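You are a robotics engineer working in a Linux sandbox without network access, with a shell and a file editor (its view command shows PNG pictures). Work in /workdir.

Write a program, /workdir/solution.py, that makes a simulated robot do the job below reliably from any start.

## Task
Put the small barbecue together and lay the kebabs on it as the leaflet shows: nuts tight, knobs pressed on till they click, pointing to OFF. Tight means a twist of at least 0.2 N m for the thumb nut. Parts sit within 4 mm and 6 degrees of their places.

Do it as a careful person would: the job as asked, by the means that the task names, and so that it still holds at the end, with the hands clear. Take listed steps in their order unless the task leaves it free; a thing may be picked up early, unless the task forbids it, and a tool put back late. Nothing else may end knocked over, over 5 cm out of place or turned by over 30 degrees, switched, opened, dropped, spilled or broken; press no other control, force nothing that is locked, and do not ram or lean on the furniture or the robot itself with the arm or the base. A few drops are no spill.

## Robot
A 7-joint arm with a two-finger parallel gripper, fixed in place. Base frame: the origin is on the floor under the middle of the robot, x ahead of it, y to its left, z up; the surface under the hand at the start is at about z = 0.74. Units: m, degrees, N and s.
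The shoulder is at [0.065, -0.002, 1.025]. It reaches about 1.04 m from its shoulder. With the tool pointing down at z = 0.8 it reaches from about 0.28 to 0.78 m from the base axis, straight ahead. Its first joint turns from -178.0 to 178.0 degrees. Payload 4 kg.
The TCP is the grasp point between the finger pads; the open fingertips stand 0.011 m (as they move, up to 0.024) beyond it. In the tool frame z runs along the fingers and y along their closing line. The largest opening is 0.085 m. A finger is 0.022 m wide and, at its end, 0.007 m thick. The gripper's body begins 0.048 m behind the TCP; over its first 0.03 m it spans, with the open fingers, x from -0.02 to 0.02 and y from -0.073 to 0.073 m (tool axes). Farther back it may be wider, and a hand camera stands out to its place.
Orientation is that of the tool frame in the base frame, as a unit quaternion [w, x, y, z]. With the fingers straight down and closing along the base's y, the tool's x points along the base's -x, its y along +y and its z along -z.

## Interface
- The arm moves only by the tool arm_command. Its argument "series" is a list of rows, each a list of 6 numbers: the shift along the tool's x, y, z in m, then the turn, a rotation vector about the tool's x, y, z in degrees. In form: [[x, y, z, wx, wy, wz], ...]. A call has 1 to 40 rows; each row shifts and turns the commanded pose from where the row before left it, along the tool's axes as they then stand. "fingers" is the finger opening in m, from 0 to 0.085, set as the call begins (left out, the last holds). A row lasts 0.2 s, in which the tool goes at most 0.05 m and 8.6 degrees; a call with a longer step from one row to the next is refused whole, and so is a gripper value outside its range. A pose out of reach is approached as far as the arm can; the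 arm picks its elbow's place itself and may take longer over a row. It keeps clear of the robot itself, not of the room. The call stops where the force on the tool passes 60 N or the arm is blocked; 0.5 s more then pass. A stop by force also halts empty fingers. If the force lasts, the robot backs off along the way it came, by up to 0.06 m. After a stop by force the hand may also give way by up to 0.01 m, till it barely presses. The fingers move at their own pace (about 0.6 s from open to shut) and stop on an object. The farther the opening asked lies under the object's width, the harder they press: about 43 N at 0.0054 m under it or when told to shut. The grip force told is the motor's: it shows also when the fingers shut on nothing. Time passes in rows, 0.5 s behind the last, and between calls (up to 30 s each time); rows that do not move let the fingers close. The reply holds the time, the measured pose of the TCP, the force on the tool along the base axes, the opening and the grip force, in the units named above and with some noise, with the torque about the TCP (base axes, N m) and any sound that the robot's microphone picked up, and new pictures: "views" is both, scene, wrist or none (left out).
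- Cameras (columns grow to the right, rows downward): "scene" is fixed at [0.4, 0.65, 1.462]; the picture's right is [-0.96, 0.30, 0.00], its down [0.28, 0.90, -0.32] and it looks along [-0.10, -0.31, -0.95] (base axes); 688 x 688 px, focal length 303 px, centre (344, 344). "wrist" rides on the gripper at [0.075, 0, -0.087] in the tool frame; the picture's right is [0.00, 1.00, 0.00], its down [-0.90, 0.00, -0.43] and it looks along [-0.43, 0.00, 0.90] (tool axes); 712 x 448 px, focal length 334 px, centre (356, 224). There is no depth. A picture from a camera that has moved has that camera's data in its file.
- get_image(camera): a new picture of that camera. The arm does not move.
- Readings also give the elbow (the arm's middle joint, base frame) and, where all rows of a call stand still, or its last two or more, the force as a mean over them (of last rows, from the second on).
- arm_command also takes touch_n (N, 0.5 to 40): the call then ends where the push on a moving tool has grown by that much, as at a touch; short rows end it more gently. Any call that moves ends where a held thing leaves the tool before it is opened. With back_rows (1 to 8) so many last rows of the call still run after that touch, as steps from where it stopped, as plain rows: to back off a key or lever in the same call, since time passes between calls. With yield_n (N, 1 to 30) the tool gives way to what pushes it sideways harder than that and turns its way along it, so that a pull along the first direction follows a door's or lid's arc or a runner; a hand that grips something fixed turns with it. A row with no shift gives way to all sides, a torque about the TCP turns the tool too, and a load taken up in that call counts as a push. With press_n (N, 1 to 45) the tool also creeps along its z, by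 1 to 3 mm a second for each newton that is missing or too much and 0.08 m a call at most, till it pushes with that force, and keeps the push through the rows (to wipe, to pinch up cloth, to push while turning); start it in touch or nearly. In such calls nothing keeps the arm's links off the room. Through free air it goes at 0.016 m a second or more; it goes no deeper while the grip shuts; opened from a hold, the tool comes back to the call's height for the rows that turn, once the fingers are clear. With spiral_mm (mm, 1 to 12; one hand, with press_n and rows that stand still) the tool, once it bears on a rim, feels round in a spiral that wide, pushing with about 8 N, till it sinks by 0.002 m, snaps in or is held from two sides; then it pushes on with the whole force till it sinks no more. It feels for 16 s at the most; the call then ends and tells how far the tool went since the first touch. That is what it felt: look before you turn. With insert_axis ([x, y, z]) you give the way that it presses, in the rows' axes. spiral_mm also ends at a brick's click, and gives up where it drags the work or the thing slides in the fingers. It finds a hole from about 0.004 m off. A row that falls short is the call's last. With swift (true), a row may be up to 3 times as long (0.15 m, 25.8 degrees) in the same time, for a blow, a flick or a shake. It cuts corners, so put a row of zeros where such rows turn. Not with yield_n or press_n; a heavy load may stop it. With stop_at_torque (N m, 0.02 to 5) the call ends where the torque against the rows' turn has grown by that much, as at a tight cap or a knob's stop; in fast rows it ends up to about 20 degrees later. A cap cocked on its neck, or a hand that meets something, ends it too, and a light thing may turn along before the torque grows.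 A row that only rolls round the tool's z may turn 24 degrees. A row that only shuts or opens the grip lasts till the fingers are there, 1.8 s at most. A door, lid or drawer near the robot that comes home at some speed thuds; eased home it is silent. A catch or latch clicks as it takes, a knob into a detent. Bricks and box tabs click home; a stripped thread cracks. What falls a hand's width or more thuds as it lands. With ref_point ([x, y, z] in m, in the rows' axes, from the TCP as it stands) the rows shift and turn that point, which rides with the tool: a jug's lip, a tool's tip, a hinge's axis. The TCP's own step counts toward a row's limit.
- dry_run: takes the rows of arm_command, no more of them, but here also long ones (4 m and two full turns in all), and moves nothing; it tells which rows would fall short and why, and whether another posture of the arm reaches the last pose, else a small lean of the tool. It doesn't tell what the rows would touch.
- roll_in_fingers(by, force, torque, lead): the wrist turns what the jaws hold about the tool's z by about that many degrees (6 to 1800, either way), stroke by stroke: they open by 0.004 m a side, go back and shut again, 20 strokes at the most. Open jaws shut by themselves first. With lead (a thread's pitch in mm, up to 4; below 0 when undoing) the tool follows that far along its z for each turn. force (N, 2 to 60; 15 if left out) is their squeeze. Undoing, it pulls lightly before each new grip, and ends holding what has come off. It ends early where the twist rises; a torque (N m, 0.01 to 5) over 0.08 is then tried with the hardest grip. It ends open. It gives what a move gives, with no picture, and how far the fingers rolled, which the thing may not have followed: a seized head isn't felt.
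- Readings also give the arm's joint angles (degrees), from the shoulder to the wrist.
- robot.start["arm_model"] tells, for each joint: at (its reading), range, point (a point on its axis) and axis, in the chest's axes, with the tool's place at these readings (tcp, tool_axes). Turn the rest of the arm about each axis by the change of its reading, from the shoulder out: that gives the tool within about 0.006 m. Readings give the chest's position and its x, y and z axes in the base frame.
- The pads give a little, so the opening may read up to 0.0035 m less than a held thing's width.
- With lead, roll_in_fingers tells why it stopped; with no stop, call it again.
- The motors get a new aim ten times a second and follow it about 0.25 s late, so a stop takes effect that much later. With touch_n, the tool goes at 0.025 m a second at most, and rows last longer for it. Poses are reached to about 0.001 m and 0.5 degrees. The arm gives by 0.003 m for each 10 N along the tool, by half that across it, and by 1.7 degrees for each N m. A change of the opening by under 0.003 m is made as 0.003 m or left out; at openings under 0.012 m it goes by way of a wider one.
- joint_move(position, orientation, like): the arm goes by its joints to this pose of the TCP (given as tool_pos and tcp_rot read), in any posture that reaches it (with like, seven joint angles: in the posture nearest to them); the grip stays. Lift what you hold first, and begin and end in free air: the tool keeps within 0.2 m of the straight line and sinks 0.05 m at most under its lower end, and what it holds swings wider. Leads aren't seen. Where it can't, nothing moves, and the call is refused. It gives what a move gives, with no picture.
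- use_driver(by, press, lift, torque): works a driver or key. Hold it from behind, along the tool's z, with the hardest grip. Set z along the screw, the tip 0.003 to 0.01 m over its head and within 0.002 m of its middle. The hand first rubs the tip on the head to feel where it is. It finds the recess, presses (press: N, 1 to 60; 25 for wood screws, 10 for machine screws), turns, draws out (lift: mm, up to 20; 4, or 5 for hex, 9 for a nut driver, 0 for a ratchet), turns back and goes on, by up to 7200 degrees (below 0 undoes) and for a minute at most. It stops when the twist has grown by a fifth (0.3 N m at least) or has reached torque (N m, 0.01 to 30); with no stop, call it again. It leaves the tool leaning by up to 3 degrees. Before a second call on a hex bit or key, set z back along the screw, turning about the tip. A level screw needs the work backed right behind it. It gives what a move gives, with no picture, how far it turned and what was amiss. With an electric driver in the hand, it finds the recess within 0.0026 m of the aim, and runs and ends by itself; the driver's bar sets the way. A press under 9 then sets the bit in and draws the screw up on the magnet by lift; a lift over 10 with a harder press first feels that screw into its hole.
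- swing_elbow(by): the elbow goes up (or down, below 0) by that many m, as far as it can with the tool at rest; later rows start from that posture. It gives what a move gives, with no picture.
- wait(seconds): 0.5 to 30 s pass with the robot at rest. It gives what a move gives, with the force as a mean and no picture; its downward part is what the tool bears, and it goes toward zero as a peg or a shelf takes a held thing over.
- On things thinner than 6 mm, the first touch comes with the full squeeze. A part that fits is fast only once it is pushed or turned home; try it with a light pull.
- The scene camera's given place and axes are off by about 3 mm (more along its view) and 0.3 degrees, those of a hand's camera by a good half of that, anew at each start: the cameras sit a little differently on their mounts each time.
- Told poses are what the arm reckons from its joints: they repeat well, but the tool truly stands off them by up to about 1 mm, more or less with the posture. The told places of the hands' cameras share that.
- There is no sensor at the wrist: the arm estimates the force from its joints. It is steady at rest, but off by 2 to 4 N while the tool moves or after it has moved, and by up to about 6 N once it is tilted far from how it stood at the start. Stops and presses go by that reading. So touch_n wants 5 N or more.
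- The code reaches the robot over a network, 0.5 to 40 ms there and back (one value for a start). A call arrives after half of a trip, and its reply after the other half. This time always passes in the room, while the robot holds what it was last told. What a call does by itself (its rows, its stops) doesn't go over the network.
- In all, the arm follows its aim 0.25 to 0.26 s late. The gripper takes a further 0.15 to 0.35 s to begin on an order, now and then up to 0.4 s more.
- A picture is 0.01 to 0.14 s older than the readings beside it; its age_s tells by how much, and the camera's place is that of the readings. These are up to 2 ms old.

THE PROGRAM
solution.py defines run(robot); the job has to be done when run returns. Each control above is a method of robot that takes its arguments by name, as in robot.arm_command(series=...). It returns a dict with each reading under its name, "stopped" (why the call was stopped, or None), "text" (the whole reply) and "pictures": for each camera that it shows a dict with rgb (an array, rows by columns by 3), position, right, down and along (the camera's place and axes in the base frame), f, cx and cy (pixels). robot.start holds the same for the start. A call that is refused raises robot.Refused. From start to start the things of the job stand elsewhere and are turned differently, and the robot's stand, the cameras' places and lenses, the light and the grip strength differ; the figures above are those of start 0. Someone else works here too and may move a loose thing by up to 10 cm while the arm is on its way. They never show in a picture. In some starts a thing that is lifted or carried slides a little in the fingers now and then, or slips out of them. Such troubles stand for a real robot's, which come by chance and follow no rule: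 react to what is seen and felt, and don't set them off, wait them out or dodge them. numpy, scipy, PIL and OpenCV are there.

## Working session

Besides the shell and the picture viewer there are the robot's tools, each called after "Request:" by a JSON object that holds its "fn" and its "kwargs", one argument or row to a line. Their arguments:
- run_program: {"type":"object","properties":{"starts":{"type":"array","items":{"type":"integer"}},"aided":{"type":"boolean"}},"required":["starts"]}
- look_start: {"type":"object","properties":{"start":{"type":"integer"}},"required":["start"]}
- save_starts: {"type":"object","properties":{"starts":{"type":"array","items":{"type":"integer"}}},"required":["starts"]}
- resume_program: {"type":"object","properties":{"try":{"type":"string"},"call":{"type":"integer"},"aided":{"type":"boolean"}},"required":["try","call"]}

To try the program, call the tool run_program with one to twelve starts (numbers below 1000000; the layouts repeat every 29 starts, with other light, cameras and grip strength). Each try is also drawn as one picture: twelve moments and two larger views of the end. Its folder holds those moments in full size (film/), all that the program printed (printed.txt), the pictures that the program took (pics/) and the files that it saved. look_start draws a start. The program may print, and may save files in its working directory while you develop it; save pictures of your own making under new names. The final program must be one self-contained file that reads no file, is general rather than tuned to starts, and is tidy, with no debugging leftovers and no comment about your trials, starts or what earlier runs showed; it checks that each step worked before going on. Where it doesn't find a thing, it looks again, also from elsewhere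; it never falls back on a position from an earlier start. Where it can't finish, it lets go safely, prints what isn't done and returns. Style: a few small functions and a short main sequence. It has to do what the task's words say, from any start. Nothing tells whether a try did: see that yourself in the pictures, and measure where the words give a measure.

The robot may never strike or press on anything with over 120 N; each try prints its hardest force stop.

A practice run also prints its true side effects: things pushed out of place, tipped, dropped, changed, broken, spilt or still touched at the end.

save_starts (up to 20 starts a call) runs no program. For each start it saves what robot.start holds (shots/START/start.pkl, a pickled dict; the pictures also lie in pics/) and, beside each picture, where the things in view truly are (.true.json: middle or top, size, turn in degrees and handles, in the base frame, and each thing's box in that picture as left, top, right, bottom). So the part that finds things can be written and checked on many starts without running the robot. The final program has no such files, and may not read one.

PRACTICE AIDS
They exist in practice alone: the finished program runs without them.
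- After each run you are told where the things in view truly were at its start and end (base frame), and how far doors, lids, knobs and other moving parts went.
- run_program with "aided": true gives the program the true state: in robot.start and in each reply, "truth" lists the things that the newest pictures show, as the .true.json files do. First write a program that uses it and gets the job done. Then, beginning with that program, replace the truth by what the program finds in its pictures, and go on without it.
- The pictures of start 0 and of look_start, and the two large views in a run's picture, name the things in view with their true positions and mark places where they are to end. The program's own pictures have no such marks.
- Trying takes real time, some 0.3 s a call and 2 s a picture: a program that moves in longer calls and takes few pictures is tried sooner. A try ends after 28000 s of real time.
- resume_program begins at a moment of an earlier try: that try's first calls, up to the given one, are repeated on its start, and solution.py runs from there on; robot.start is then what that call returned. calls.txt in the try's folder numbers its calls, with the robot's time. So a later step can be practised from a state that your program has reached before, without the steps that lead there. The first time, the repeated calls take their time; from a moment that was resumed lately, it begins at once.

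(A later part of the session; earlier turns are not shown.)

```bash
cd /workdir && sed -n 1000,1460p solution.py
```

```text
def lean_of(tool):
    return np.degrees(np.arccos(np.clip(-tool[2, 2], -1, 1)))


def about_axis(shape, grasp):
    """The grasp of a round part on its side, rolled about the part's axis until the hand is on top."""
    axis = frame(z=shape.rest[2, 3])
    return axis @ frame(rx=np.degrees(np.arctan2(-grasp[1, 2], -grasp[2, 2]))) @ inverse(axis) @ grasp


def lying(shape, grasp, gap):
    """The pose over a level spot in which a part held so is let go: level, unless the hand would lean too far."""
    axis = np.cross(UP, grasp[:3, 2])
    tilt = frame(0, 0, 0, *axis / (np.linalg.norm(axis) + 1e-9) * max(0, lean_of(grasp) - 54))
    points = carry(tilt, np.vstack([shape.hull, carry(grasp, hand(gap).hull)]))
    return shifted(tilt, -points[:, 2].min() * UP)


def likenesses(shape, pose):
    """The poses in which a shape looks as it does in this one."""
    return [pose @ frame(rz=turn) for turn in range(0, 360, max(shape.period, 30))]


def promising(tools, gap, things):
    """A quick first test of many tool poses: whether the wrist is in reach and the hand's corners are free."""
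    reach = np.linalg.norm(wrist_offset(tools), axis=1)
    free = (reach > NEAREST) & (reach < FARTHEST)
    for box in hand(gap).boxes:
        if free.any():
            corners = carry(tools[free], grid(*box.T)).reshape(-1, 3)
            fine = (distances(corners, things, LEAST_ROOM) >= LEAST_ROOM) & (corners[:, 2] > TABLE_Z - 0.001)
            free[free] = fine.reshape(-1, 8).all(axis=1)
    return free


def effort(tool, lift, gap, things):
    """How awkward it is to come down to a tool pose from the lift above it; inf if it can't be."""
    if not (in_reach(tool) and in_reach(shifted(tool, lift * UP))):
        return np.inf
    points = carry(tool, hand(gap).hull)
    room = clearance(points, things, 0.02)
    if LEAST_ROOM <= room < 0.02:
        hulls = np.vstack([carry(thing.pose, thing.shape.hull) for thing in things])
        room = clearance(hulls, [Thing(hand(gap), tool)], room)
    if room < LEAST_ROOM or points[:, 2].min() < TABLE_Z - 0.001:
        return np.inf
    return 0.012 / (min(room, 0.012) - 0.001) - 1 + (to_polar(tool)[5] / 120) ** 2 + 3 * ramp(wrist_bend(tool), 25, 0)


def best_touch(thing, way, things):
    """The most upright pose, in a part's frame, in which the shut fingers can rest on it and slide it that way."""
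    top = frame(*carry(thing.pose, thing.shape.corners[-1] * UP))
    choices = sorted(product((0, 0.06, 0.12), ALL_ROUND, range(-24, 25, 6), (0, -8, 8)),
                     key=lambda choice: 80 * choice[0] + abs(choice[2]) + abs(choice[3]))
    tools = np.array([shifted(top, share * way) @ frame(rz=turn) @ frame(rx=roll, ry=lean) @ FACE_DOWN
                      for share, turn, lean, roll in choices]) @ frame(z=-fingertip(0))
    for tool in tools[promising(tools, 0, things)]:
        if all(effort(shifted(tool, share * way), CLOSE_LIFT, 0, things) < np.inf for share in (0, 0.5, 1)):
            return inverse(thing.pose) @ tool
    return None


# ---------------------------------------------------------------- the arm

REST = [0.0] * 6
ELBOW_SWING = np.array([1, 0, 1.6, 0, -0.7, 0, 0.6])    # how the joints share a swing of the elbow


class Arm:
    """Moves the tool to poses, works the jaws and takes pictures."""

    def __init__(self, robot):
        self.robot, self.reply, self.clicks = robot, robot.start, 0
        self.aim = self.pose
        self.told_mount = self.mount = inverse(self.pose) @ camera_pose(robot.start["pictures"]["wrist"])

    @property
    def pose(self):
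        pose = frame(*self.reply["tool_pos"])
        pose[:3, :3] = Rotation.from_quat(np.roll(self.reply["tcp_rot"], -1)).as_matrix()
        return pose

    @property
    def gap(self):
        return self.reply["finger_gap"]

    @property
    def downward(self):
        return (-self.pose[2, :3]).tolist()

    @property
    def polar(self):
        values, last_joint = to_polar(self.aim), self.reply["joint angles"][6]
        values[5] = last_joint + wrap(values[5] - last_joint)
        return values

    def call(self, control, **arguments):
        try:
            self.reply = getattr(self.robot, control)(**arguments)
        except self.robot.Refused as refusal:
            raise Setback(f"the robot refuses: {refusal}") from refusal
        self.clicks += "snap" in self.reply["text"]

    def follow(self, poses, **options):
        """Runs through the poses, a row for each; tells whether the arm got through them."""
        for first in range(0, len(poses), 39):
            stretch = [self.aim, *poses[first:first + 39]]
            rows = [numbers(inverse(a) @ b).tolist() for a, b in zip(stretch, stretch[1:])]
            self.call("arm_command", series=rows + [REST], **options)
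            if self.reply["stopped"] or "out of reach" in self.reply["text"]:
                self.aim = self.pose
                return False
            self.aim = stretch[-1] @ frame(*numbers(inverse(stretch[-1]) @ self.pose) / 2)
        return True

    def place_elbow(self, goal):
        """Puts the elbow on top of the arm, or as far aside as keeps it off the mast at the goal."""
        here, there = (azimuth(wrist_offset(pose) + SHOULDER) for pose in (self.aim, goal))
        aside = min(0, CLEAR_OF_MAST - there)
        if abs(self.reply["joint angles"][0] - here - aside) > (10 if aside else 22):
            like = np.array([here, 30, 0, 80, 0, 70, to_polar(self.aim)[5]]) + aside * ELBOW_SWING
            turn = np.roll(Rotation.from_matrix(self.aim[:3, :3]).as_quat(), 1)
            with suppress(Setback):
                self.call("joint_move", position=self.aim[:3, 3].tolist(), orientation=turn.tolist(),
                          like=like.tolist())

    def move(self, goal, step=0.015, **options):
        """Goes straight to a pose."""
        change = numbers(inverse(self.aim) @ goal)
        count = 1 + int(max(np.linalg.norm(change[:3]) / step, np.linalg.norm(change[3:]) / 4))
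        return self.follow([self.aim @ frame(*change * k / count) for k in range(1, count + 1)], **options)

    def settle(self, goal):
        """Goes to a pose nearby as exactly as the arm can."""
        for _ in range(3):
            self.move(goal)
            if apart(self.pose, goal) < 0.0005 and abs(numbers(inverse(goal) @ self.pose)[3:]).max() < 0.3:
                return

    def rise(self, height, step=0.015):
        return self.move(into_reach(shifted(self.pose, height * UP)), step)

    def jaws(self, opening):
        self.call("arm_command", series=[REST] * 5, fingers=float(min(opening, OPEN)))

    def press(self, force, rows=5, **options):
        """Pushes straight down, then takes the pose reached as the aim."""
        self.call("arm_command", series=[REST] * rows, press_n=force, insert_axis=self.downward, **options)
        self.aim = self.pose

    def look(self):
        picture = self.robot.get_image(camera="wrist")["pictures"]["wrist"]
        return View(picture, camera_pose(picture) @ inverse(self.told_mount), self.mount, self.gap)

    def overlook(self):
        return View(self.robot.get_image(camera="scene")["pictures"]["scene"])


# ---------------------------------------------------------------- what lies where

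CERTAIN, CONVINCING, PLAUSIBLE = 0.8, 0.72, 0.55


@cache
def table_places(step):
    places = grid(np.arange(-0.6, 1.1, step), np.arange(-1, 1, step), TABLE_Z)
    radius = np.linalg.norm(places[:, :2] - SHOULDER[:2], axis=1)
    return places[(radius > 0.17) & (radius < 1.0) & (abs(azimuth(places.T)) < 150)]


def best_fit(view, shape, guesses, spread):
    """The guess that suits the picture best once it is fitted, if it convinces."""
    fits = [fit(view, shape, guess, spread, [Thing(shape, guess)] * (shape is BARBECUE)) for guess in guesses]
    pose, quality = max(fits, key=lambda result: result[1], default=(None, 0))
    return Thing(shape, pose) if quality > PLAUSIBLE else None


def amid_table(view, places, radius):
    """The places that have bare table somewhere at this distance around them."""
    return places[sum(view.colour_at(places + offset, TABLE) for offset in ring(radius, 0, 12)) > 1.5]


def spot_barbecue(view):
    places = amid_table(view, table_places(0.015), 0.2)
    return best_fit(view, BARBECUE, proposals(view, BARBECUE, places, np.arange(-120, 121, 5), 4), flat(0.008, 3))


def spot_leaflet(view, barbecue):
    places = carry(barbecue, grid(np.arange(0.12, 0.45, 0.008), np.arange(-0.3, 0.3, 0.008), 0))
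    return best_fit(view, LEAFLET, proposals(view, LEAFLET, places, heading(barbecue) + np.arange(-45, 46, 3), 2),
                    flat(0.008, 3))


def calibrate(views, barbecue, mount):
    """The hand camera's true mount and the barbecue's pose, from views of it from several sides."""
    def placed(view, change):
        return inverse(view.tool @ mount @ frame(*change[:6])) @ barbecue @ frame(*change[6:])

    hiders, change = [Thing(BARBECUE, barbecue)], np.zeros(12)
    spread = np.array([0.003, 0.003, 0.003, 0.4, 0.4, 0.4, 0.01, 0.01, 0.0005, 0, 0, 2])
    fits = [(view, *fit(view, BARBECUE, barbecue, (0.005, 0.005, 0.003, 0.2, 0.2, 1), hiders)) for view in views]
    poses = {view: pose for view, pose, quality in fits if quality > PLAUSIBLE}
    if len(poses) < 4:
        raise Setback("the barbecue is not seen from enough sides")
    for reach in (3, 2.5, 2):
        matches = {view: edge_matches(view, BARBECUE, pose, reach, hiders) for view, pose in poses.items()}
        change = solve(lambda c: np.concatenate([misfit(view, placed(view, c), matches[view]) for view in poses]),
                       spread, change, reach / 3)
        poses = {view: view.camera @ placed(view, change) for view in poses}
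    return mount @ frame(*change[:6]), barbecue @ frame(*change[6:])


def uncertainty(shape):
    """How far a thing on the table may be from where it was roughly seen."""
    return flat(0.004, 0 if shape.period == 1 else 15 if shape.part in (NUT, KNOB) else 2.5)


def fallen_fits(views, shape, near, things):
    """The poses, at any height and tilt around a point, in which a shape suits several views best."""
    half, own = shape.corners[-1] * (1, 1, 0.5), int(shape.spots[0, 3])
    places = grid(near[0] + span(0.12, 49), near[1] + span(0.12, 49), TABLE_Z + half[2] + np.arange(0, 0.11, 0.004))
    places = places[sum(view.colour_at(places, own) + view.colour_at(places, GREEN) for view in views) > len(views) / 2]
    if len(places):
        twins = [thing for thing in things if thing.shape.part is shape.part]
        places = places[(distances(places, things, 0.01) > 0.5 * half[2]) & (distances(places, twins, 0.02) > half[2])]
    if not len(places):
        return []
    chance, rate = np.random.default_rng(0), joint_rater(views, shape, frame(), ())
    tilt = 0 if shape.part in (NUT, KNOB) else 1
    spread = np.array([0.004, 0.004, 0.004, 8 * tilt, 5 * tilt, 20 - 16 * tilt])
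    poses = frames(np.c_[chance.choice(places, 24000), np.zeros((24000, 2)), chance.uniform(0, 360, 24000)])
    for scale, slack, kept in ((np.repeat((0, 2), 3), 0.005, 200), (1, 0.003, 100), (0.6, 0.002, 100)):
        poses = poses @ frames(chance.normal(size=(len(poses), 6)) * spread * scale)
        scores = np.concatenate([rate(some @ frame(z=-half[2]), slack).sum(axis=0) for some in np.split(poses, 12)])
        poses = np.repeat(poses[np.argsort(-scores)[:kept]], 30, axis=0)
    return [joint_fit(views, shape.alone, pose @ frame(z=-half[2]), spread, things, 400, frame(z=half[2]))
            for pose in poses[:1200:300]]


class World:
    """The barbecue, what is fixed on or by it, and the loose things as last seen."""

    def __init__(self):
        self.barbecue, self.fixed, self.loose, self.surveys = None, [], [], []
        self.missed = []                # things that are no longer where they were last known to be
        self.upset = set()              # the kinds of part of which one may have toppled

    def things(self, but=None):
        return [thing for thing in self.fixed + self.loose if thing is not but]

    def loose_of(self, part):
        return [thing for thing in self.loose if thing.shape.part is part]

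    def barbecue_in(self, view, held=()):
        """The barbecue's pose as this picture has it, which takes out the arm's own small errors."""
        return fit(view, BARBECUE, self.barbecue, (0.0007, 0.0007, 0.0003, 0, 0, 0.1), [*self.fixed, *held])[0]

    def lacks(self, part, for_sure=True):
        """Whether fewer parts of this kind are known, for sure or at all, than there must be."""
        return sum(thing.shape.part is part and not (thing.doubtful and for_sure)
                   for thing in self.things()) < COUNTS[part]

    def update(self, view, wanted=None):
        """Measures the loose things in view again, forgets those gone and looks for those lacking.

        A wanted thing is forgotten unless this very picture shows it.
        """
        for thing in [thing for thing in self.loose if thing.shape.edge_rows]:
            hiders = self.things(but=thing)
            shown = 1 if thing is wanted else share_shown(view, thing, hiders)
            distance = apart(view.camera, thing.pose)
            if shown > 0.4 and (distance < thing.seen_from + 0.08 or thing is wanted):
                spread = uncertainty(thing.shape)
                pose, quality, _ = refit(view, thing.shape, thing.pose, spread / 3, 1.5 * spread, hiders)
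                if quality > PLAUSIBLE:
                    thing.pose, thing.seen_from = pose, distance
                elif shown > 0.6:
                    self.forget(thing)
        for part in filter(self.lacks, COUNTS):
            self.discover(view, part)

    def forget(self, thing):
        self.loose.remove(thing)
        self.missed.append(thing)

    def discover(self, view, part):
        """Adds the parts of this kind that a picture shows on the table."""
        shapes = [part, *TOPPLED.get(part, ())] if part in self.upset else [part]
        sightings = [self.sighting(view, shape, guess) for shape in shapes for guess in self.guesses(view, shape)]
        for quality, thing in sorted(sightings, key=lambda sighting: -sighting[0]):
            if quality > CONVINCING and self.may_lie_there(view, thing):
                self.loose.append(thing)

    def guesses(self, view, shape):
        """Poses on the table at which a picture has the colours of a shape."""
        on_tray, own = shape in KEBABS, shape.spots[shape.spots[:, 4] > 0][0]
        places = table_places(0.012 if shape is TRAY else 0.005) + 0.004 * on_tray * UP
        seen = carry(inverse(view.camera), places)
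        places = places[view.look_up(seen)[2] & (np.linalg.norm(seen, axis=1) < 0.8)]
        if shape is not TRAY:
            places = places[sum(view.colour_at(places + way, int(own[3])) for way in ring(0.009, own[2])) > 1.5]
        if not on_tray:
            places = amid_table(view, places, shape.hull[:, 1].max() + 0.02)
        others = [thing for thing in self.things() if not (on_tray and thing.shape is TRAY)]
        places = places[unhidden(view, places + 0.0015 * UP, self.fixed if shape is TRAY else others)]
        step = 360 if shape.period == 1 else 30 if shape.part in (NUT, KNOB) else 4
        return proposals(view, shape, places, np.arange(0, max(shape.period, step), step), 6)

    def sighting(self, view, shape, guess):
        """How well a guess suits a picture once it is fitted, and the thing so fitted."""
        step = 360 if shape in KEBABS else 45 if shape.part in (NUT, KNOB) else 180
        pose, quality = max((fit(view, shape, guess @ frame(rz=turn), uncertainty(shape), self.things())
                             for turn in range(0, shape.period, step)), key=lambda result: result[1])
        thing = Thing(shape, pose, apart(view.camera, pose), shape.part in self.upset)
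        return quality + shape.favour * (quality > 0.65), thing

    def others(self, thing):
        return [other for other in self.things() if (other.shape is TRAY) == (thing.shape is TRAY)]

    def overlap(self, thing):
        """The share of a thing's core that is inside others."""
        core = carry(thing.pose, 0.5 * thing.shape.hull + 0.004 * UP)
        return (distances(core, self.others(thing), 0.001) == 0).mean()

    def may_lie_there(self, view, thing):
        """Whether a thing just seen is mostly in view, on the table and not in another."""
        hull = thing.shape.hull
        around = carry(thing.pose, hull[hull[:, 2] == 0] * (1 + 0.015 / abs(hull).max(axis=0)))
        return (share_shown(view, thing, self.others(thing)) > 0.62 and not self.overlap(thing)
                and (thing.shape in KEBABS or view.colour_at(around, TABLE).mean() > 0.3))

    def rummage(self, views, part, near):
        """Adds a part that has fallen onto other things near a point, if the views agree on one."""
        found = [(quality + shape.favour / 2, Thing(shape, pose, 0.0)) for shape in (part, *TOPPLED.get(part, ()))
                 for pose, quality in fallen_fits(views, shape, near, self.things())]
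        quality, thing = max((sighting for sighting in found if self.overlap(sighting[1]) < 0.25),
                             key=lambda sighting: sighting[0], default=(0, None))
        if quality > CERTAIN:
            self.loose.append(thing)

    def on_table(self, points):
        """Whether the table was seen bare at each of the points, or on both sides of it."""
        def bare(offset):
            return np.any([view.colour_at(points + offset, TABLE) > 0.5 for view in self.surveys], axis=0)

        return np.any([bare(way) & bare(-way) for way in (ANY_SIDE, *ring(0.03, 0)[:4], *ring(0.06, 0)[:4])], axis=0)

    def ways_out(self, thing):
        """The few shifts over the table that take a thing best away from all others and into easy reach."""
        def merit(way):
            room = np.prod([clearance(core + share * way, self.things(but=thing), 0.06) for share in (0.2, 0.5, 1)])
            return room * np.exp(-20 * max(0.6, np.hypot(*(thing.pose[:3, 3] + way - SHOULDER)[:2])))

        core, ways = carry(thing.pose, 0.7 * thing.shape.hull), ring(0.05, 0, 16)
        return sorted(ways[self.on_table(thing.pose[:3, 3] + 1.6 * ways)], key=merit, reverse=True)[:3]

    def free_spots(self, shape, room):
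        """Poses, in no order, in which a shape would lie on the table with this much room around it."""
        cells = grid(span(1.2, 241), span(1.2, 241), TABLE_Z)
        margin = np.ones(2 * [3 + 2 * int(80 * room)])
        table = cv2.erode(np.uint8(self.on_table(cells)).reshape(241, 241), margin) > 0
        free = table & (distances(cells, self.things(), room) >= room).reshape(241, 241)
        places = cells[free.ravel() & (np.hypot(*(cells - SHOULDER).T[:2]) < 0.75)]
        outline = grid(*(span(half, 2 + int(half / 0.015)) for half in shape.corners[-1, :2]), 0)
        chance = np.random.default_rng(len(self.missed))
        for _ in range(12 if len(places) else 0):
            poses = frames(np.c_[chance.choice(places, 2000), np.zeros((2000, 2)), chance.uniform(0, 360, 2000)])
            index = np.round(100 * carry(poses, outline) + 120).astype(int)
            yield from poses[free[index[..., 0], index[..., 1]].all(axis=1)]


# ---------------------------------------------------------------- the job

@dataclass(eq=False)
class Step:
    shape: Shape
    where: str
    seat: np.ndarray                    # in the barbecue's frame
    hover: float                        # how far over the seat the part is lined up
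    play: tuple = (0.004, 3)            # how high and how tilted it may stand when it is let go


TRAVEL = {NUT: 0.006, KNOB: 0.002}      # how far a part goes on once it rests on its seat
THREAD_PITCH_MM, NUT_TORQUE, KNOB_HEIGHT, KEBAB_GRIP = 1.0, 0.3, 0.0205, 17
STEPS = [
    *(Step(BURNER, where, frame(0, y, 0.026), 0.067, (0.013, 10)) for where, y in BAYS.items()),
    *(Step(COVER, where, frame(0, y, 0.0505), 0.043) for where, y in BAYS.items()),
    *(Step(RAIL, where, frame(x, 0, RIM, rz=90), 0.026) for where, x in RAILS.items()),
    *(Step(NUT, f"{row} {side}", frame(x, y, 0.095), 0.014, (0.004, 8))
      for (row, x), (side, y) in product(RAILS.items(), STUDS.items())),
    *(Step(KNOB, where, frame(STEM_X, y, 0.045), 0.016, (0.004, 8)) for where, y in BAYS.items()),
    Step(LAMB, "outer left", frame(-0.034, 0.075, 0.092), 0.02),
    Step(LAMB, "inner left", frame(-0.034, 0.025, 0.092), 0.02),
    Step(CHICKEN, "inner right", frame(-0.034, -0.025, 0.092), 0.02),
    Step(CHICKEN, "outer right", frame(-0.034, -0.075, 0.092), 0.02),
]
SAFE_HEIGHT, CLOSE_LIFT, DETOUR = 1.07, 0.045, 30
SHORT_STROKE, CLEAR_HOLES, FAINT_HOLES, CLEAR_HUB = 120, 0.03, 0.005, 0.035


class Fitter:
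    """Finds the parts, takes them and fits them."""

    def __init__(self, robot):
        self.arm, self.world = Arm(robot), World()
        self.held = None                # the thing in the jaws, with its pose in the tool's frame
        self.anchor = None              # that pose when it was gripped or last slid
        self.misses = []                # the tool's poses in which a grip has failed

    # ---- getting about and looking round

    def travel(self, goal, floor=0.0):
        body = hand(self.arm.gap).hull
        if self.held:
            body = np.vstack([body, carry(self.held.pose, self.held.shape.hull)])
        outward, inward = route(self.arm.polar, to_polar(goal), body, self.world.things(), floor)
        if self.arm.follow(outward):
            self.arm.place_elbow(goal)
            if self.arm.follow(inward):
                return
        raise Setback(self.arm.reply["stopped"] or "the arm does not reach there")

    def look_from(self, pose):
        self.travel(into_reach(pose), SAFE_HEIGHT)
        return self.arm.look()

    def lookouts(self, places):
        """Views from high over places (x, y, lean) in the barbecue's frame."""
        for x, y, lean in places:
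            pose = self.world.barbecue @ frame(x, y, SAFE_HEIGHT - TABLE_Z, ry=-lean) @ FACE_DOWN
            with suppress(Setback):
                yield self.look_from(pose)

    def looks_at(self, pose, distance):
        """Views of a place from several sides."""
        point = pose[:3, 3]
        for turn, lean in ((0, 15), (70, 15), (-70, 15), (0, 40)):
            with suppress(Setback):
                self.travel(viewpoint(point, azimuth(point) + turn, lean, distance, self.arm.mount))
                yield self.arm.look()

    def find_barbecue(self):
        found, start = spot_barbecue(self.arm.overlook()), self.arm.polar[0]
        for turn in (0, 40, 80, -40, -80):
            if not found:
                view = self.look_from(from_polar(start + turn, 0.45, SAFE_HEIGHT, 0, -25, 0))
                found = spot_barbecue(view) or spot_barbecue(self.arm.overlook())
        if not found:
            raise Setback("no barbecue in sight")
        return found.pose

    def get_bearings(self):
        """Finds the barbecue, the leaflet and the parts, and the camera's true place on the hand."""
        world, arm = self.world, self.arm
        arm.rise(max(0.0, SAFE_HEIGHT - arm.pose[2, 3]))
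        arm.place_elbow(arm.pose)
        world.barbecue = self.find_barbecue()
        views = list(self.lookouts([(-0.12, 0.38, 5), (-0.12, 0.38, 35), (-0.12, -0.38, 35), (-0.12, -0.38, 5),
                                    (-0.12, 0, 5), (-0.05, 0, 32)]))
        leaflets = (spot_leaflet(view, world.barbecue) for view in reversed(views))
        leaflet = next(filter(None, leaflets), None) or spot_leaflet(arm.overlook(), world.barbecue)
```

```bash
cd /workdir && sed -n 1460,1930p solution.py
```

```text
        leaflet = next(filter(None, leaflets), None) or spot_leaflet(arm.overlook(), world.barbecue)
        if not leaflet:
            raise Setback("no leaflet in sight")
        world.fixed = [Thing(BARBECUE, world.barbecue), leaflet]
        middle = carry(world.barbecue, (-0.03, 0, 0.06))
        for turn, distance in ((-100, 0.27), (0, 0.22), (100, 0.27)):
            with suppress(Setback):
                self.travel(viewpoint(middle, azimuth(middle) + turn, 12, distance, arm.mount))
                views.append(arm.look())
        arm.mount, world.barbecue = calibrate(views, world.barbecue, arm.mount)
        world.fixed[0].pose = world.barbecue
        for view in views:
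            view.camera = view.tool @ arm.mount
            world.update(view)
        world.surveys = views

    def track_down(self, part, point):
        """Looks around a point from several sides for a part that has gone missing there."""
        world, known, views = self.world, set(self.world.loose), []
        for offset in ((0, 0), (-0.1, 0), (0, 0.13), (0, -0.13)):
            target = carry(frame(*point[:2], TABLE_Z, rz=azimuth(point)), (*offset, 0))
            with suppress(Setback):
                self.travel(viewpoint(target, azimuth(point), 15, 0.33, self.arm.mount))
                views.append(self.arm.look())
                world.update(views[-1])
            if set(world.loose_of(part)) - known:
                return
        if len(views) > 2 and world.lacks(part):
            world.rummage(views, part, point)

    def searches(self, part):
        """Looks for a part where one went missing, all over the table, then in the barbecue; yields in between."""
        world = self.world
        world.upset.add(part)
        for thing in [thing for thing in world.missed if thing.shape.part is part][:-3:-1]:
            yield self.track_down(part, thing.pose[:3, 3])
        for view in self.lookouts([(x, y, lean) for x, lean in ((-0.1, 25), (0.08, 25), (-0.2, 8))
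                                   for y in (0, 0.25, 0.5, -0.25, -0.5)]):
            yield world.update(view)
        for y in BAYS.values():
            yield self.track_down(part, carry(world.barbecue, (-0.03, y, 0)))

    def find(self, step):
        """The part to take for a step, with its grasp: one that lies on other things, or else the easiest."""
        for _ in chain([None], self.searches(step.shape)):
            for _ in range(COUNTS[step.shape] + 2):
                choices = [(*self.best_grasp(thing, step), thing) for thing in self.world.loose_of(step.shape)]
                _, grasp, thing = min(choices, key=lambda choice: choice[0] - 2 * DETOUR * choice[2].raised,
                                      default=(np.inf, None, None))
                if not thing:
                    break
                if thing.doubtful:
                    self.examine(thing)
                elif grasp:
                    return thing, grasp
                elif self.slide_clear(thing):
                    raise Setback("it lay cornered and had to be slid into the open")
                else:
                    break
        raise DeadEnd(f"no {step.shape.name} is found that the hand can take")

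    def examine(self, thing):
        """Looks closely at a part that may have fallen, to tell which way up it lies."""
        world, part = self.world, thing.shape.part
        size = part.corners[-1, 0]
        for view in self.looks_at(thing.pose, max(0.2, 1.9 * size)):
            world.loose.remove(thing)
            known = len(world.loose)
            world.discover(view, part)
            near = [other for other in world.loose[known:] if apart(other.pose, thing.pose) < 0.02 + size / 4]
            if near:
                near[0].doubtful = False
                if part is BURNER:
                    near[0].shape = self.roll_of(near[0].pose, view)
                if part is NUT and near[0].shape.period == 1:
                    near[0].shape = TOPPLED[NUT][1] if hub_ring(view, near[0].pose) > CLEAR_HUB else NUT
                return
            world.loose.append(thing)
        world.forget(thing)

    def roll_of(self, pose, from_above):
        """The shape of a burner that lies there, told by where its holes are."""
        if hole_pattern(from_above, pose) > CLEAR_HOLES:
            return BURNER
        to_right, overturned, to_left = ROLLED_BURNERS
        scores = {overturned: 0.8 * FAINT_HOLES, to_right: FAINT_HOLES, to_left: FAINT_HOLES}
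        for shape, side in zip((to_right, to_left), SIDES):
            for view in self.looks_from_beside(pose, side):
                seen, quality = fit(view, BURNER.alone, pose, flat(0.001, 0.5))
                if quality > CERTAIN and share_shown(view, Thing(BURNER, seen), self.world.fixed) > 0.7:
                    scores[shape] = hole_pattern(view, seen @ shape.rest)
                    break
        return max(scores, key=scores.get)

    def looks_from_beside(self, pose, side):
        """Views of a long part from one side, the closest first."""
        for distance in (0.13, 0.18, 0.23):
            beside = carry(pose, (0, side * distance, 0))
            turn = azimuth(beside) + wrap(heading(pose) - azimuth(beside), 180)
            with suppress(Setback):
                self.travel(viewpoint(beside, turn, 15, 1.25 * distance, self.arm.mount))
                yield self.arm.look()

    # ---- choosing how to hold

    def best_seat(self, step, grasp, but=None):
        """The effort of fitting a part held so, and the seat's pose that goes with it."""
        things, opening = self.world.things(but), HOLDS[step.shape].opening
        return min(((effort(self.world.barbecue @ seat @ grasp, step.hover, opening, things), seat)
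                    for seat in likenesses(step.shape, step.seat)), key=lambda choice: choice[0])

    def best_grasp(self, thing, step):
        """The cheapest grasp; one that needs setting the part down again as it lies costs a DETOUR."""
        shape, things, best = thing.shape, self.world.things(but=thing), (np.inf, None)
        tools = thing.pose @ np.array([grasp.approach for grasp in grasps(shape)])
        for grasp in compress(grasps(shape), promising(tools, HOLDS[shape].opening, things)):
            cost = grasp.cost + sum(4 * (abs(miss - thing.pose @ grasp.approach) < (0.3, 0.3, 0.15, 0.01)).all()
                                    for miss in self.misses)
            if cost < best[0] and shape.then:
                cost += DETOUR * (tipped(shape, grasp.closed) is None)
            if cost < best[0]:
                cost += effort(thing.pose @ grasp.approach, CLOSE_LIFT, HOLDS[shape].opening, things)
            if cost < best[0] and not shape.then:
                cost += min(self.best_seat(step, grasp.closed, but=thing)[0], DETOUR)
            if cost < best[0]:
                best = cost, grasp
        return best

    # ---- taking and letting go

    def pick(self, step):
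        """Takes a part for the step; a toppled one then counts as the shape that it is to be laid down in."""
        arm, world = self.arm, self.world
        thing, grasp = self.find(step)
        self.travel(into_reach(shifted(thing.pose @ grasp.approach, 0.14 * UP)))
        world.update(arm.look())
        thing, grasp = self.find(step)
        shape, hold, expected = thing.shape, HOLDS[thing.shape], thing.pose
        arm.jaws(hold.opening)
        self.travel(self.close_up(thing.pose @ grasp.approach))
        world.update(arm.look(), wanted=thing)
        if thing not in world.loose or apart(thing.pose, expected) > 0.008:
            raise Setback("it is no longer where it was")
        arm.settle(thing.pose @ shifted(grasp.approach, 0.03 * hold.base[:3, 2]))
        world.forget(thing)
        self.misses.append(thing.pose @ grasp.approach)
        if not arm.move(thing.pose @ grasp.approach, 0.005, touch_n=10):
            raise Setback("the fingers met something on their way down")
        self.grip(shape)
        if not self.holds(shape) or (arm.gap > hold.width + 0.006 and not shape.then):
            raise Setback("the jaws did not get it")
        self.misses.pop()
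        self.take_as(shape, grasp.closed)
        arm.rise(0.02, 0.005)
        if not shape.then:
            self.held.doubtful = shape is BURNER and thing.raised
            view = self.inspect()
            if shape in KEBABS and shape in world.upset and blade_on_edge(view, view.tool @ self.held.pose):
                shape = self.held.shape = ROLLED_KEBABS[shape]
        if shape.then and tipped(shape, grasp.closed) is not None:
            self.take_as(shape.then, tipped(shape, grasp.closed))
            self.held.doubtful = not shape.then.then

    def slide_clear(self, thing):
        """Slides a part away from what hems it in, under the shut fingers; tells whether the hand got at it."""
        arm, world = self.arm, self.world
        touches = ((best_touch(thing, way, world.things(but=thing)), way) for way in world.ways_out(thing))
        touch, way = next((choice for choice in touches if choice[0] is not None), (None, None))
        if touch is None or thing.raised or thing.shape.part in KEBABS:
            return False
        for view in islice(self.looks_at(thing.pose, 0.22), 1):
            world.update(view, wanted=thing)
        if thing not in world.loose:
            return False
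        arm.jaws(0)
        self.travel(shifted(thing.pose @ touch, 0.01 * UP))
        world.forget(thing)
        if not arm.move(shifted(thing.pose @ touch, -0.8 * thing.shape.corners[-1] * UP), 0.002, touch_n=7):
            arm.move(shifted(arm.pose, way), 0.003, press_n=7, insert_axis=arm.downward)
        return True

    def close_up(self, tool):
        """The pose for a last look before a grip: back along the fingers if there is room, else straight up."""
        back = tool @ frame(z=-CLOSE_LIFT / -tool[2, 2])
        room = clearance(carry(back, hand(self.arm.gap).hull), self.world.things())
        return back if room > 0.008 and in_reach(back) else shifted(tool, CLOSE_LIFT * UP)

    def take_as(self, shape, grasp):
        self.held = Thing(shape, inverse(grasp))
        self.anchor = self.held.pose

    def grip(self, shape):
        """Shuts the jaws; a kebab gets the lightest squeeze under which it does not sag."""
        if shape.part not in KEBABS:
            return self.arm.jaws(0)
        opening = 0.0146
        while opening > 0.009:
            self.arm.jaws(HOLDS[shape].width + 0.006)
            self.arm.jaws(opening)
            if not 1 < self.arm.reply["grip_force"] < KEBAB_GRIP:
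                return
            opening -= 0.0005 + 0.0001 * (KEBAB_GRIP - self.arm.reply["grip_force"])

    def holds(self, shape):
        return self.arm.reply["grip_force"] > 4 and self.arm.gap > HOLDS[shape].width - 0.003

    def inspect(self):
        """Takes a picture and measures how the held part sits in the jaws now."""
        held = self.held
        if not self.holds(held.shape):
            raise Setback("it slipped out of the jaws")
        view, grasp = self.arm.look(), inverse(self.anchor)
        pads = frame(*carry(grasp, (0, 0, fingertip(self.arm.gap) - 0.008)), rz=heading(grasp @ frame(rz=90)) - 90)
        spin = 0 if held.shape.period == 1 else 10 if held.shape is KNOB else 0.2
        sag = 3 if held.shape in KEBABS else 0.7
        pose, quality, slid = refit(view, held.shape, view.tool @ self.anchor, (0.001, 0.0007, 0.0008, 0.7, sag, spin),
                                    (0.007, 0.002, 0.005, 4, 12, 2 * spin), self.world.fixed, pads)
        if quality < PLAUSIBLE:
            raise Setback("it is not seen in the jaws")
        held.pose = inverse(view.tool) @ pose
        if slid:
            self.anchor = held.pose
        return view

    def release(self, opening):
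        """Opens the jaws and takes the hand up and away."""
        self.held = None
        self.arm.jaws(opening)
        self.arm.rise(0.08)
        self.arm.jaws(OPEN)

    def landings(self, shape, grasp, room):
        """Free poses on the table in which the hand can lay down a shape held so, each with its effort."""
        for pose in self.world.free_spots(shape, room):
            tool = shifted(pose @ grasp, 0.003 * UP)
            if slant(tool) < 20 or room < 0.02 or azimuth(wrist_offset(tool) + SHOULDER) < CLEAR_OF_MAST - 10:
                cost = effort(tool, CLOSE_LIFT, self.arm.gap + 0.008, self.world.things())
                if cost < np.inf:
                    yield cost, pose

    def set_down(self, step):
        """Lays the held part on a free spot from which it is easy to take for what comes next."""
        arm, shape, grasp = self.arm, self.held.shape, inverse(self.held.pose)
        laid = lying(shape, grasp, arm.gap)
        for room, most in ((0.05, 20), (0.03, DETOUR), (0.015, np.inf)):
            cost, pose = min(((cost + 8 * apart(pose, arm.pose) + self.best_grasp(Thing(shape, pose), step)[0], pose)
                              for cost, pose in islice(self.landings(shape, laid @ grasp, room), 20)),
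                             key=lambda choice: choice[0], default=(np.inf, None))
            if cost < most:
                return self.lay_down(pose, laid, arm.gap + 0.008)
        raise Setback("no free spot to set it down")

    def lay_down(self, pose, laid, opening):
        arm, held = self.arm, self.held
        self.travel(shifted(pose @ laid @ inverse(held.pose), 0.02 * UP))
        if not self.holds(held.shape):
            raise Setback("it slipped out of the jaws")
        self.lower(0.021)
        self.held = None
        arm.jaws(opening)
        arm.move(arm.pose @ frame(z=-0.04), 0.008)
        self.release(opening)
        self.world.loose.append(replace(held, pose=pose))

    # ---- fitting

    def line_up(self, step, seat):
        """Brings the held part exactly over its seat; gives the seat's pose as seen from there."""
        arm, held = self.arm, self.held
        self.travel(into_reach(shifted(self.world.barbecue @ seat, (step.hover + 0.03) * UP) @ inverse(held.pose)))
        for _ in range(5):
            view = self.inspect()
            part = view.tool @ held.pose
            target = self.world.barbecue_in(view, [Thing(held.shape, part)]) @ seat
            hover = shifted(target, step.hover * UP)
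            error = numbers(inverse(hover) @ part)
            if (abs(error) < (0.0006, 0.0006, 0.003, 1.5, 1.5, 1.5 if held.shape in (NUT, KNOB) else 0.25)).all():
                break
            if self.best_seat(step, inverse(held.pose))[0] == np.inf:
                raise Setback("it has slid too far in the jaws")
            arm.move(hover @ inverse(part) @ arm.aim)
        return target

    def lower(self, depth):
        self.arm.move(shifted(self.arm.aim, -(depth + 0.001) * UP), 0.004, touch_n=8)

    def height_over(self, target):
        return (self.arm.pose @ self.held.pose)[2, 3] - target[2, 3]

    def insert(self, step, target):
        """Lowers the held part into its seat, and feels for the way in if it catches."""
        arm, held = self.arm, self.held
        self.lower(self.height_over(target))
        if self.height_over(target) > 0.004 and held.shape in (RAIL, NUT, KNOB):
            arm.press(8, spiral_mm=3)
        if held.shape not in (NUT, KNOB):
            with suppress(Setback):
                self.inspect()
        error = abs(numbers(inverse(target) @ arm.pose @ held.pose))
        if not self.holds(held.shape) or error[2] > step.play[0] or error[3:5].max() > step.play[1]:
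            raise Setback("it does not go into its seat")

    def put_in(self, step, seat):
        """Seats the held part, aiming a little aside if it catches; gives the seat's pose."""
        for aside in (0, 0.0012, -0.0012):
            target = self.line_up(step, seat @ frame(aside))
            with suppress(Setback):
                self.insert(step, target)
                return target
            self.arm.rise(step.hover)
        raise Setback("it does not go into its seat")

    def click_on(self, target, clicks):
        """Lets go of the knob on its stem and presses on its top until it clicks."""
        arm = self.arm
        top = arm.pose @ self.held.pose @ frame(z=KNOB_HEIGHT)
        arm.press(10)
        self.held = None
        arm.jaws(HOLDS[KNOB].opening)
        if arm.clicks == clicks:
            arm.rise(0.04)
            arm.jaws(0)
            pose = self.upright(top[:3, 3], heading(target) + 180, fingertip(0))
            self.travel(shifted(pose, 0.015 * UP))
            arm.settle(shifted(pose, 0.008 * UP))
            arm.move(shifted(pose, -0.004 * UP), 0.002, touch_n=8)
            for force in (18, 27, 36, 45):
                if arm.clicks == clicks:
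                    arm.press(force, 8)
            if arm.clicks == clicks:
                arm.move(shifted(arm.pose, -0.0025 * UP), 0.0005)
        arm.rise(0.03)
        if arm.clicks == clicks:
            raise DeadEnd("the knob does not click")

    def upright(self, point, turn, depth):
        """The most upright tool pose in reach with the point that deep along the fingers."""
        poses = (frame(*point, rz=azimuth(point)) @ frame(ry=-lean) @ frame(rz=wrap(turn - azimuth(point), 180))
                 @ FACE_DOWN @ frame(z=-depth) for lean in range(0, 30, 2))
        pose = next(filter(in_reach, poses), None)
        if pose is None:
            raise Setback("it is out of reach")
        return pose

    def screw_down(self, target):
        """Runs the nut down its stud until it is tight; a hand that has to lean takes short strokes."""
        arm = self.arm
        self.held = None
        pose = self.upright(carry(target, (0, 0, 0.01)), azimuth(target[:3, 3]), 0.018)
        leans = int(slant(pose) > 1)
        for stroke in range(30 if leans else 8):
            if leans or not stroke:
                sunk = min(stroke * SHORT_STROKE / 360 * THREAD_PITCH_MM / 1000, TRAVEL[NUT])
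                start = shifted(pose, (0.002 * leans - sunk) * UP) @ frame(rz=-leans * SHORT_STROKE / 2)
                arm.jaws(HOLDS[NUT].opening + 0.004 * leans)
                arm.follow(between(arm.polar, to_polar(start), 0.01, 7))
                arm.settle(start)
            arm.call("roll_in_fingers", by=SHORT_STROKE if leans else 1800, force=15, torque=NUT_TORQUE,
                     lead=THREAD_PITCH_MM)
            arm.aim = arm.pose
            if "rose to the torque" in arm.reply["text"]:
                return
        raise DeadEnd("the nut does not get tight")

    def confirm(self, step, seat):
        """Checks in a picture that the part sits in its seat."""
        spin = {NUT: 0, KNOB: 8}.get(step.shape, 1)
        for view in chain([self.arm.look()], self.looks_at(self.world.barbecue @ seat, 0.22)):
            target = self.world.barbecue_in(view) @ seat
            pose, quality, _ = refit(view, step.shape, target, (0.002, 0.002, 0.001, 1, 0.7, spin),
                                     (0.01, 0.005, 0.004, 4, 3, 2 * spin), self.world.fixed)
            error = abs(numbers(inverse(target) @ pose))
            if quality > CONVINCING and np.linalg.norm(error[:3]) < 0.003 and error[3:].max() < 4:
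                self.world.fixed.append(Thing(step.shape, self.world.barbecue @ seat))
                return
            if quality > CONVINCING and step.shape not in TRAVEL:
                self.world.loose.append(Thing(step.shape, pose))
                raise Setback("it sits askew")
        raise Setback("it is not seen in its seat")

    def fetch(self, step):
        """Gets a part into the jaws so that it can be fitted, regripping as needed; gives its seat."""
        for _ in range(16):
            if not self.held:
                self.pick(step)
            if self.held.shape is step.shape and not self.held.doubtful:
                cost, seat = self.best_seat(step, inverse(self.held.pose))
                if cost < np.inf:
                    return seat
            self.set_down(step)
        raise DeadEnd(f"no grip on the {step.shape.name} suits its seat")

    def attempt(self, step):
        seat = self.fetch(step)
        clicks = self.arm.clicks
        target = self.put_in(step, seat)
        if step.shape is KNOB:
            self.click_on(target, clicks)
        if step.shape is NUT:
            self.screw_down(target)
        self.release(HOLDS[step.shape].opening)
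        self.confirm(step, shifted(seat, -TRAVEL.get(step.shape, 0) * UP))

    def recover(self, step):
        """Gets the hand free after a setback: a part still held is set down, a lost one is looked for."""
        arm, world, held = self.arm, self.world, self.held
        world.upset.add(step.shape)
        if held and self.holds(held.shape):
            held.doubtful = not held.shape.then
            with suppress(Setback):
                return self.set_down(step)
            if self.holds(held.shape):
                return
        last_place, seat = arm.pose @ (held.pose if held else frame()), world.barbecue @ step.seat
        self.release(max(arm.gap, HOLDS[step.shape].opening))
        if held and np.linalg.norm((last_place - seat)[:2, 3]) < 0.005:
            world.loose.append(Thing(step.shape, seat))
        world.update(arm.look())
        if held and world.lacks(step.shape, for_sure=False):
            world.missed.append(Thing(step.shape, last_place))
            self.track_down(step.shape, last_place[:3, 3])

    def do(self, step):
        for _ in range(8):
            try:
                return self.attempt(step)
            except Setback as setback:
                print(f"{step.shape.name}, {step.where}: {setback}")
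                self.recover(step)
        raise DeadEnd(f"the {step.where} {step.shape.name} could not be fitted")

    def review(self, step):
        """Checks that a part still sits in its seat, and fits it again if it doesn't."""
        world = self.world
        world.fixed.remove(min(world.fixed, key=lambda thing: apart(thing.pose, world.barbecue @ step.seat)))
        try:
            self.confirm(step, step.seat)
        except Setback:
            self.do(step)

    def withdraw(self, step):
        """Lays down what is still held, and takes the hand out of the way."""
        with suppress(Setback):
            if self.held:
                self.set_down(step)
        with suppress(Setback):
            if self.held:
                self.lower(self.arm.pose[2, 3] - TABLE_Z)
                self.release(self.arm.gap + 0.01)
            self.arm.rise(max(0.0, SAFE_HEIGHT - self.arm.pose[2, 3]))


def run(robot):
    fitter, open_steps = Fitter(robot), list(STEPS)
    step = STEPS[0]
    try:
        fitter.get_bearings()
        for step in STEPS:
            fitter.do(step)
            open_steps.remove(step)
        for step in STEPS[-4:]:
            open_steps = [step]
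            fitter.review(step)
    except (Setback, DeadEnd) as trouble:
        print(f"Stopped: {trouble}. Not done:", ", ".join(f"{s.where} {s.shape.name}" for s in open_steps))
    fitter.withdraw(step)
```

```bash
cd /workdir && python3 - <<'E'
import ast,re,collections
s=open('solution.py').read(); t=ast.parse(s)
words=collections.Counter(re.findall(r'[A-Za-z_]\w*',s))
names=set()
for n in ast.walk(t):
    if isinstance(n,(ast.FunctionDef,ast.ClassDef)): names.add(n.name)
    if isinstance(n,ast.Name) and isinstance(n.ctx,ast.Store): names.add(n.id)
    if isinstance(n,ast.Attribute) and isinstance(n.ctx,ast.Store): names.add(n.attr)
    if isinstance(n,ast.alias): names.add(n.asname or n.name)
print([n for n in names if words[n]<2])
for f in ast.walk(t):
    if isinstance(f,ast.FunctionDef):
        st={n.id for n in ast.walk(f) if isinstance(n,ast.Name) and isinstance(n.ctx,ast.Store)}|{a.arg for a in f.args.args}
        ld={n.id for n in ast.walk(f) if isinstance(n,ast.Name) and isinstance(n.ctx,ast.Load)}
        u=st-ld-{'_','self'}
        if u: print(f.name,u)
print(sorted(((f.end_lineno-f.lineno+1,f.name) for f in ast.walk(t) if isinstance(f,ast.FunctionDef)),reverse=True)[:10])
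E
```

```text
['run']
[(37, 'barbecue_shape'), (32, 'pick'), (24, 'get_bearings'), (23, 'colours'), (22, 'route'), (22, 'click_on'), (21, 'joint_fit'), (20, 'fallen_fits'), (20, 'edge_matches'), (19, 'toppled_rail')]
```

```bash
cd /workdir && sed -i 's/\btrials\b/samples/g' src/c_vision.py && python3 mk.py final && awk 'length>120' solution.py | wc -l && grep -n samples solution.py && cp solution.py final_a.py && md5sum solution.py
```

```text
1925
0
653:        samples = best[chance.integers(len(best), size=count)] + chance.normal(size=(count, 6)) * spread * scale
654:        samples = np.vstack([best, samples])
655:        scores = (0.3 + 0.7 * scale, 1) @ rate(poses_for(frames(samples)), 0.35 * size * scale)
656:        scores -= 0.004 * ((samples / np.maximum(spread, 1e-9)) ** 2).sum(axis=1)
657:        best, scale = samples[np.argsort(-scores)[:8]], 0.5 * scale
270612bfe8cc7117cd19cd1a53aff869  solution.py
```

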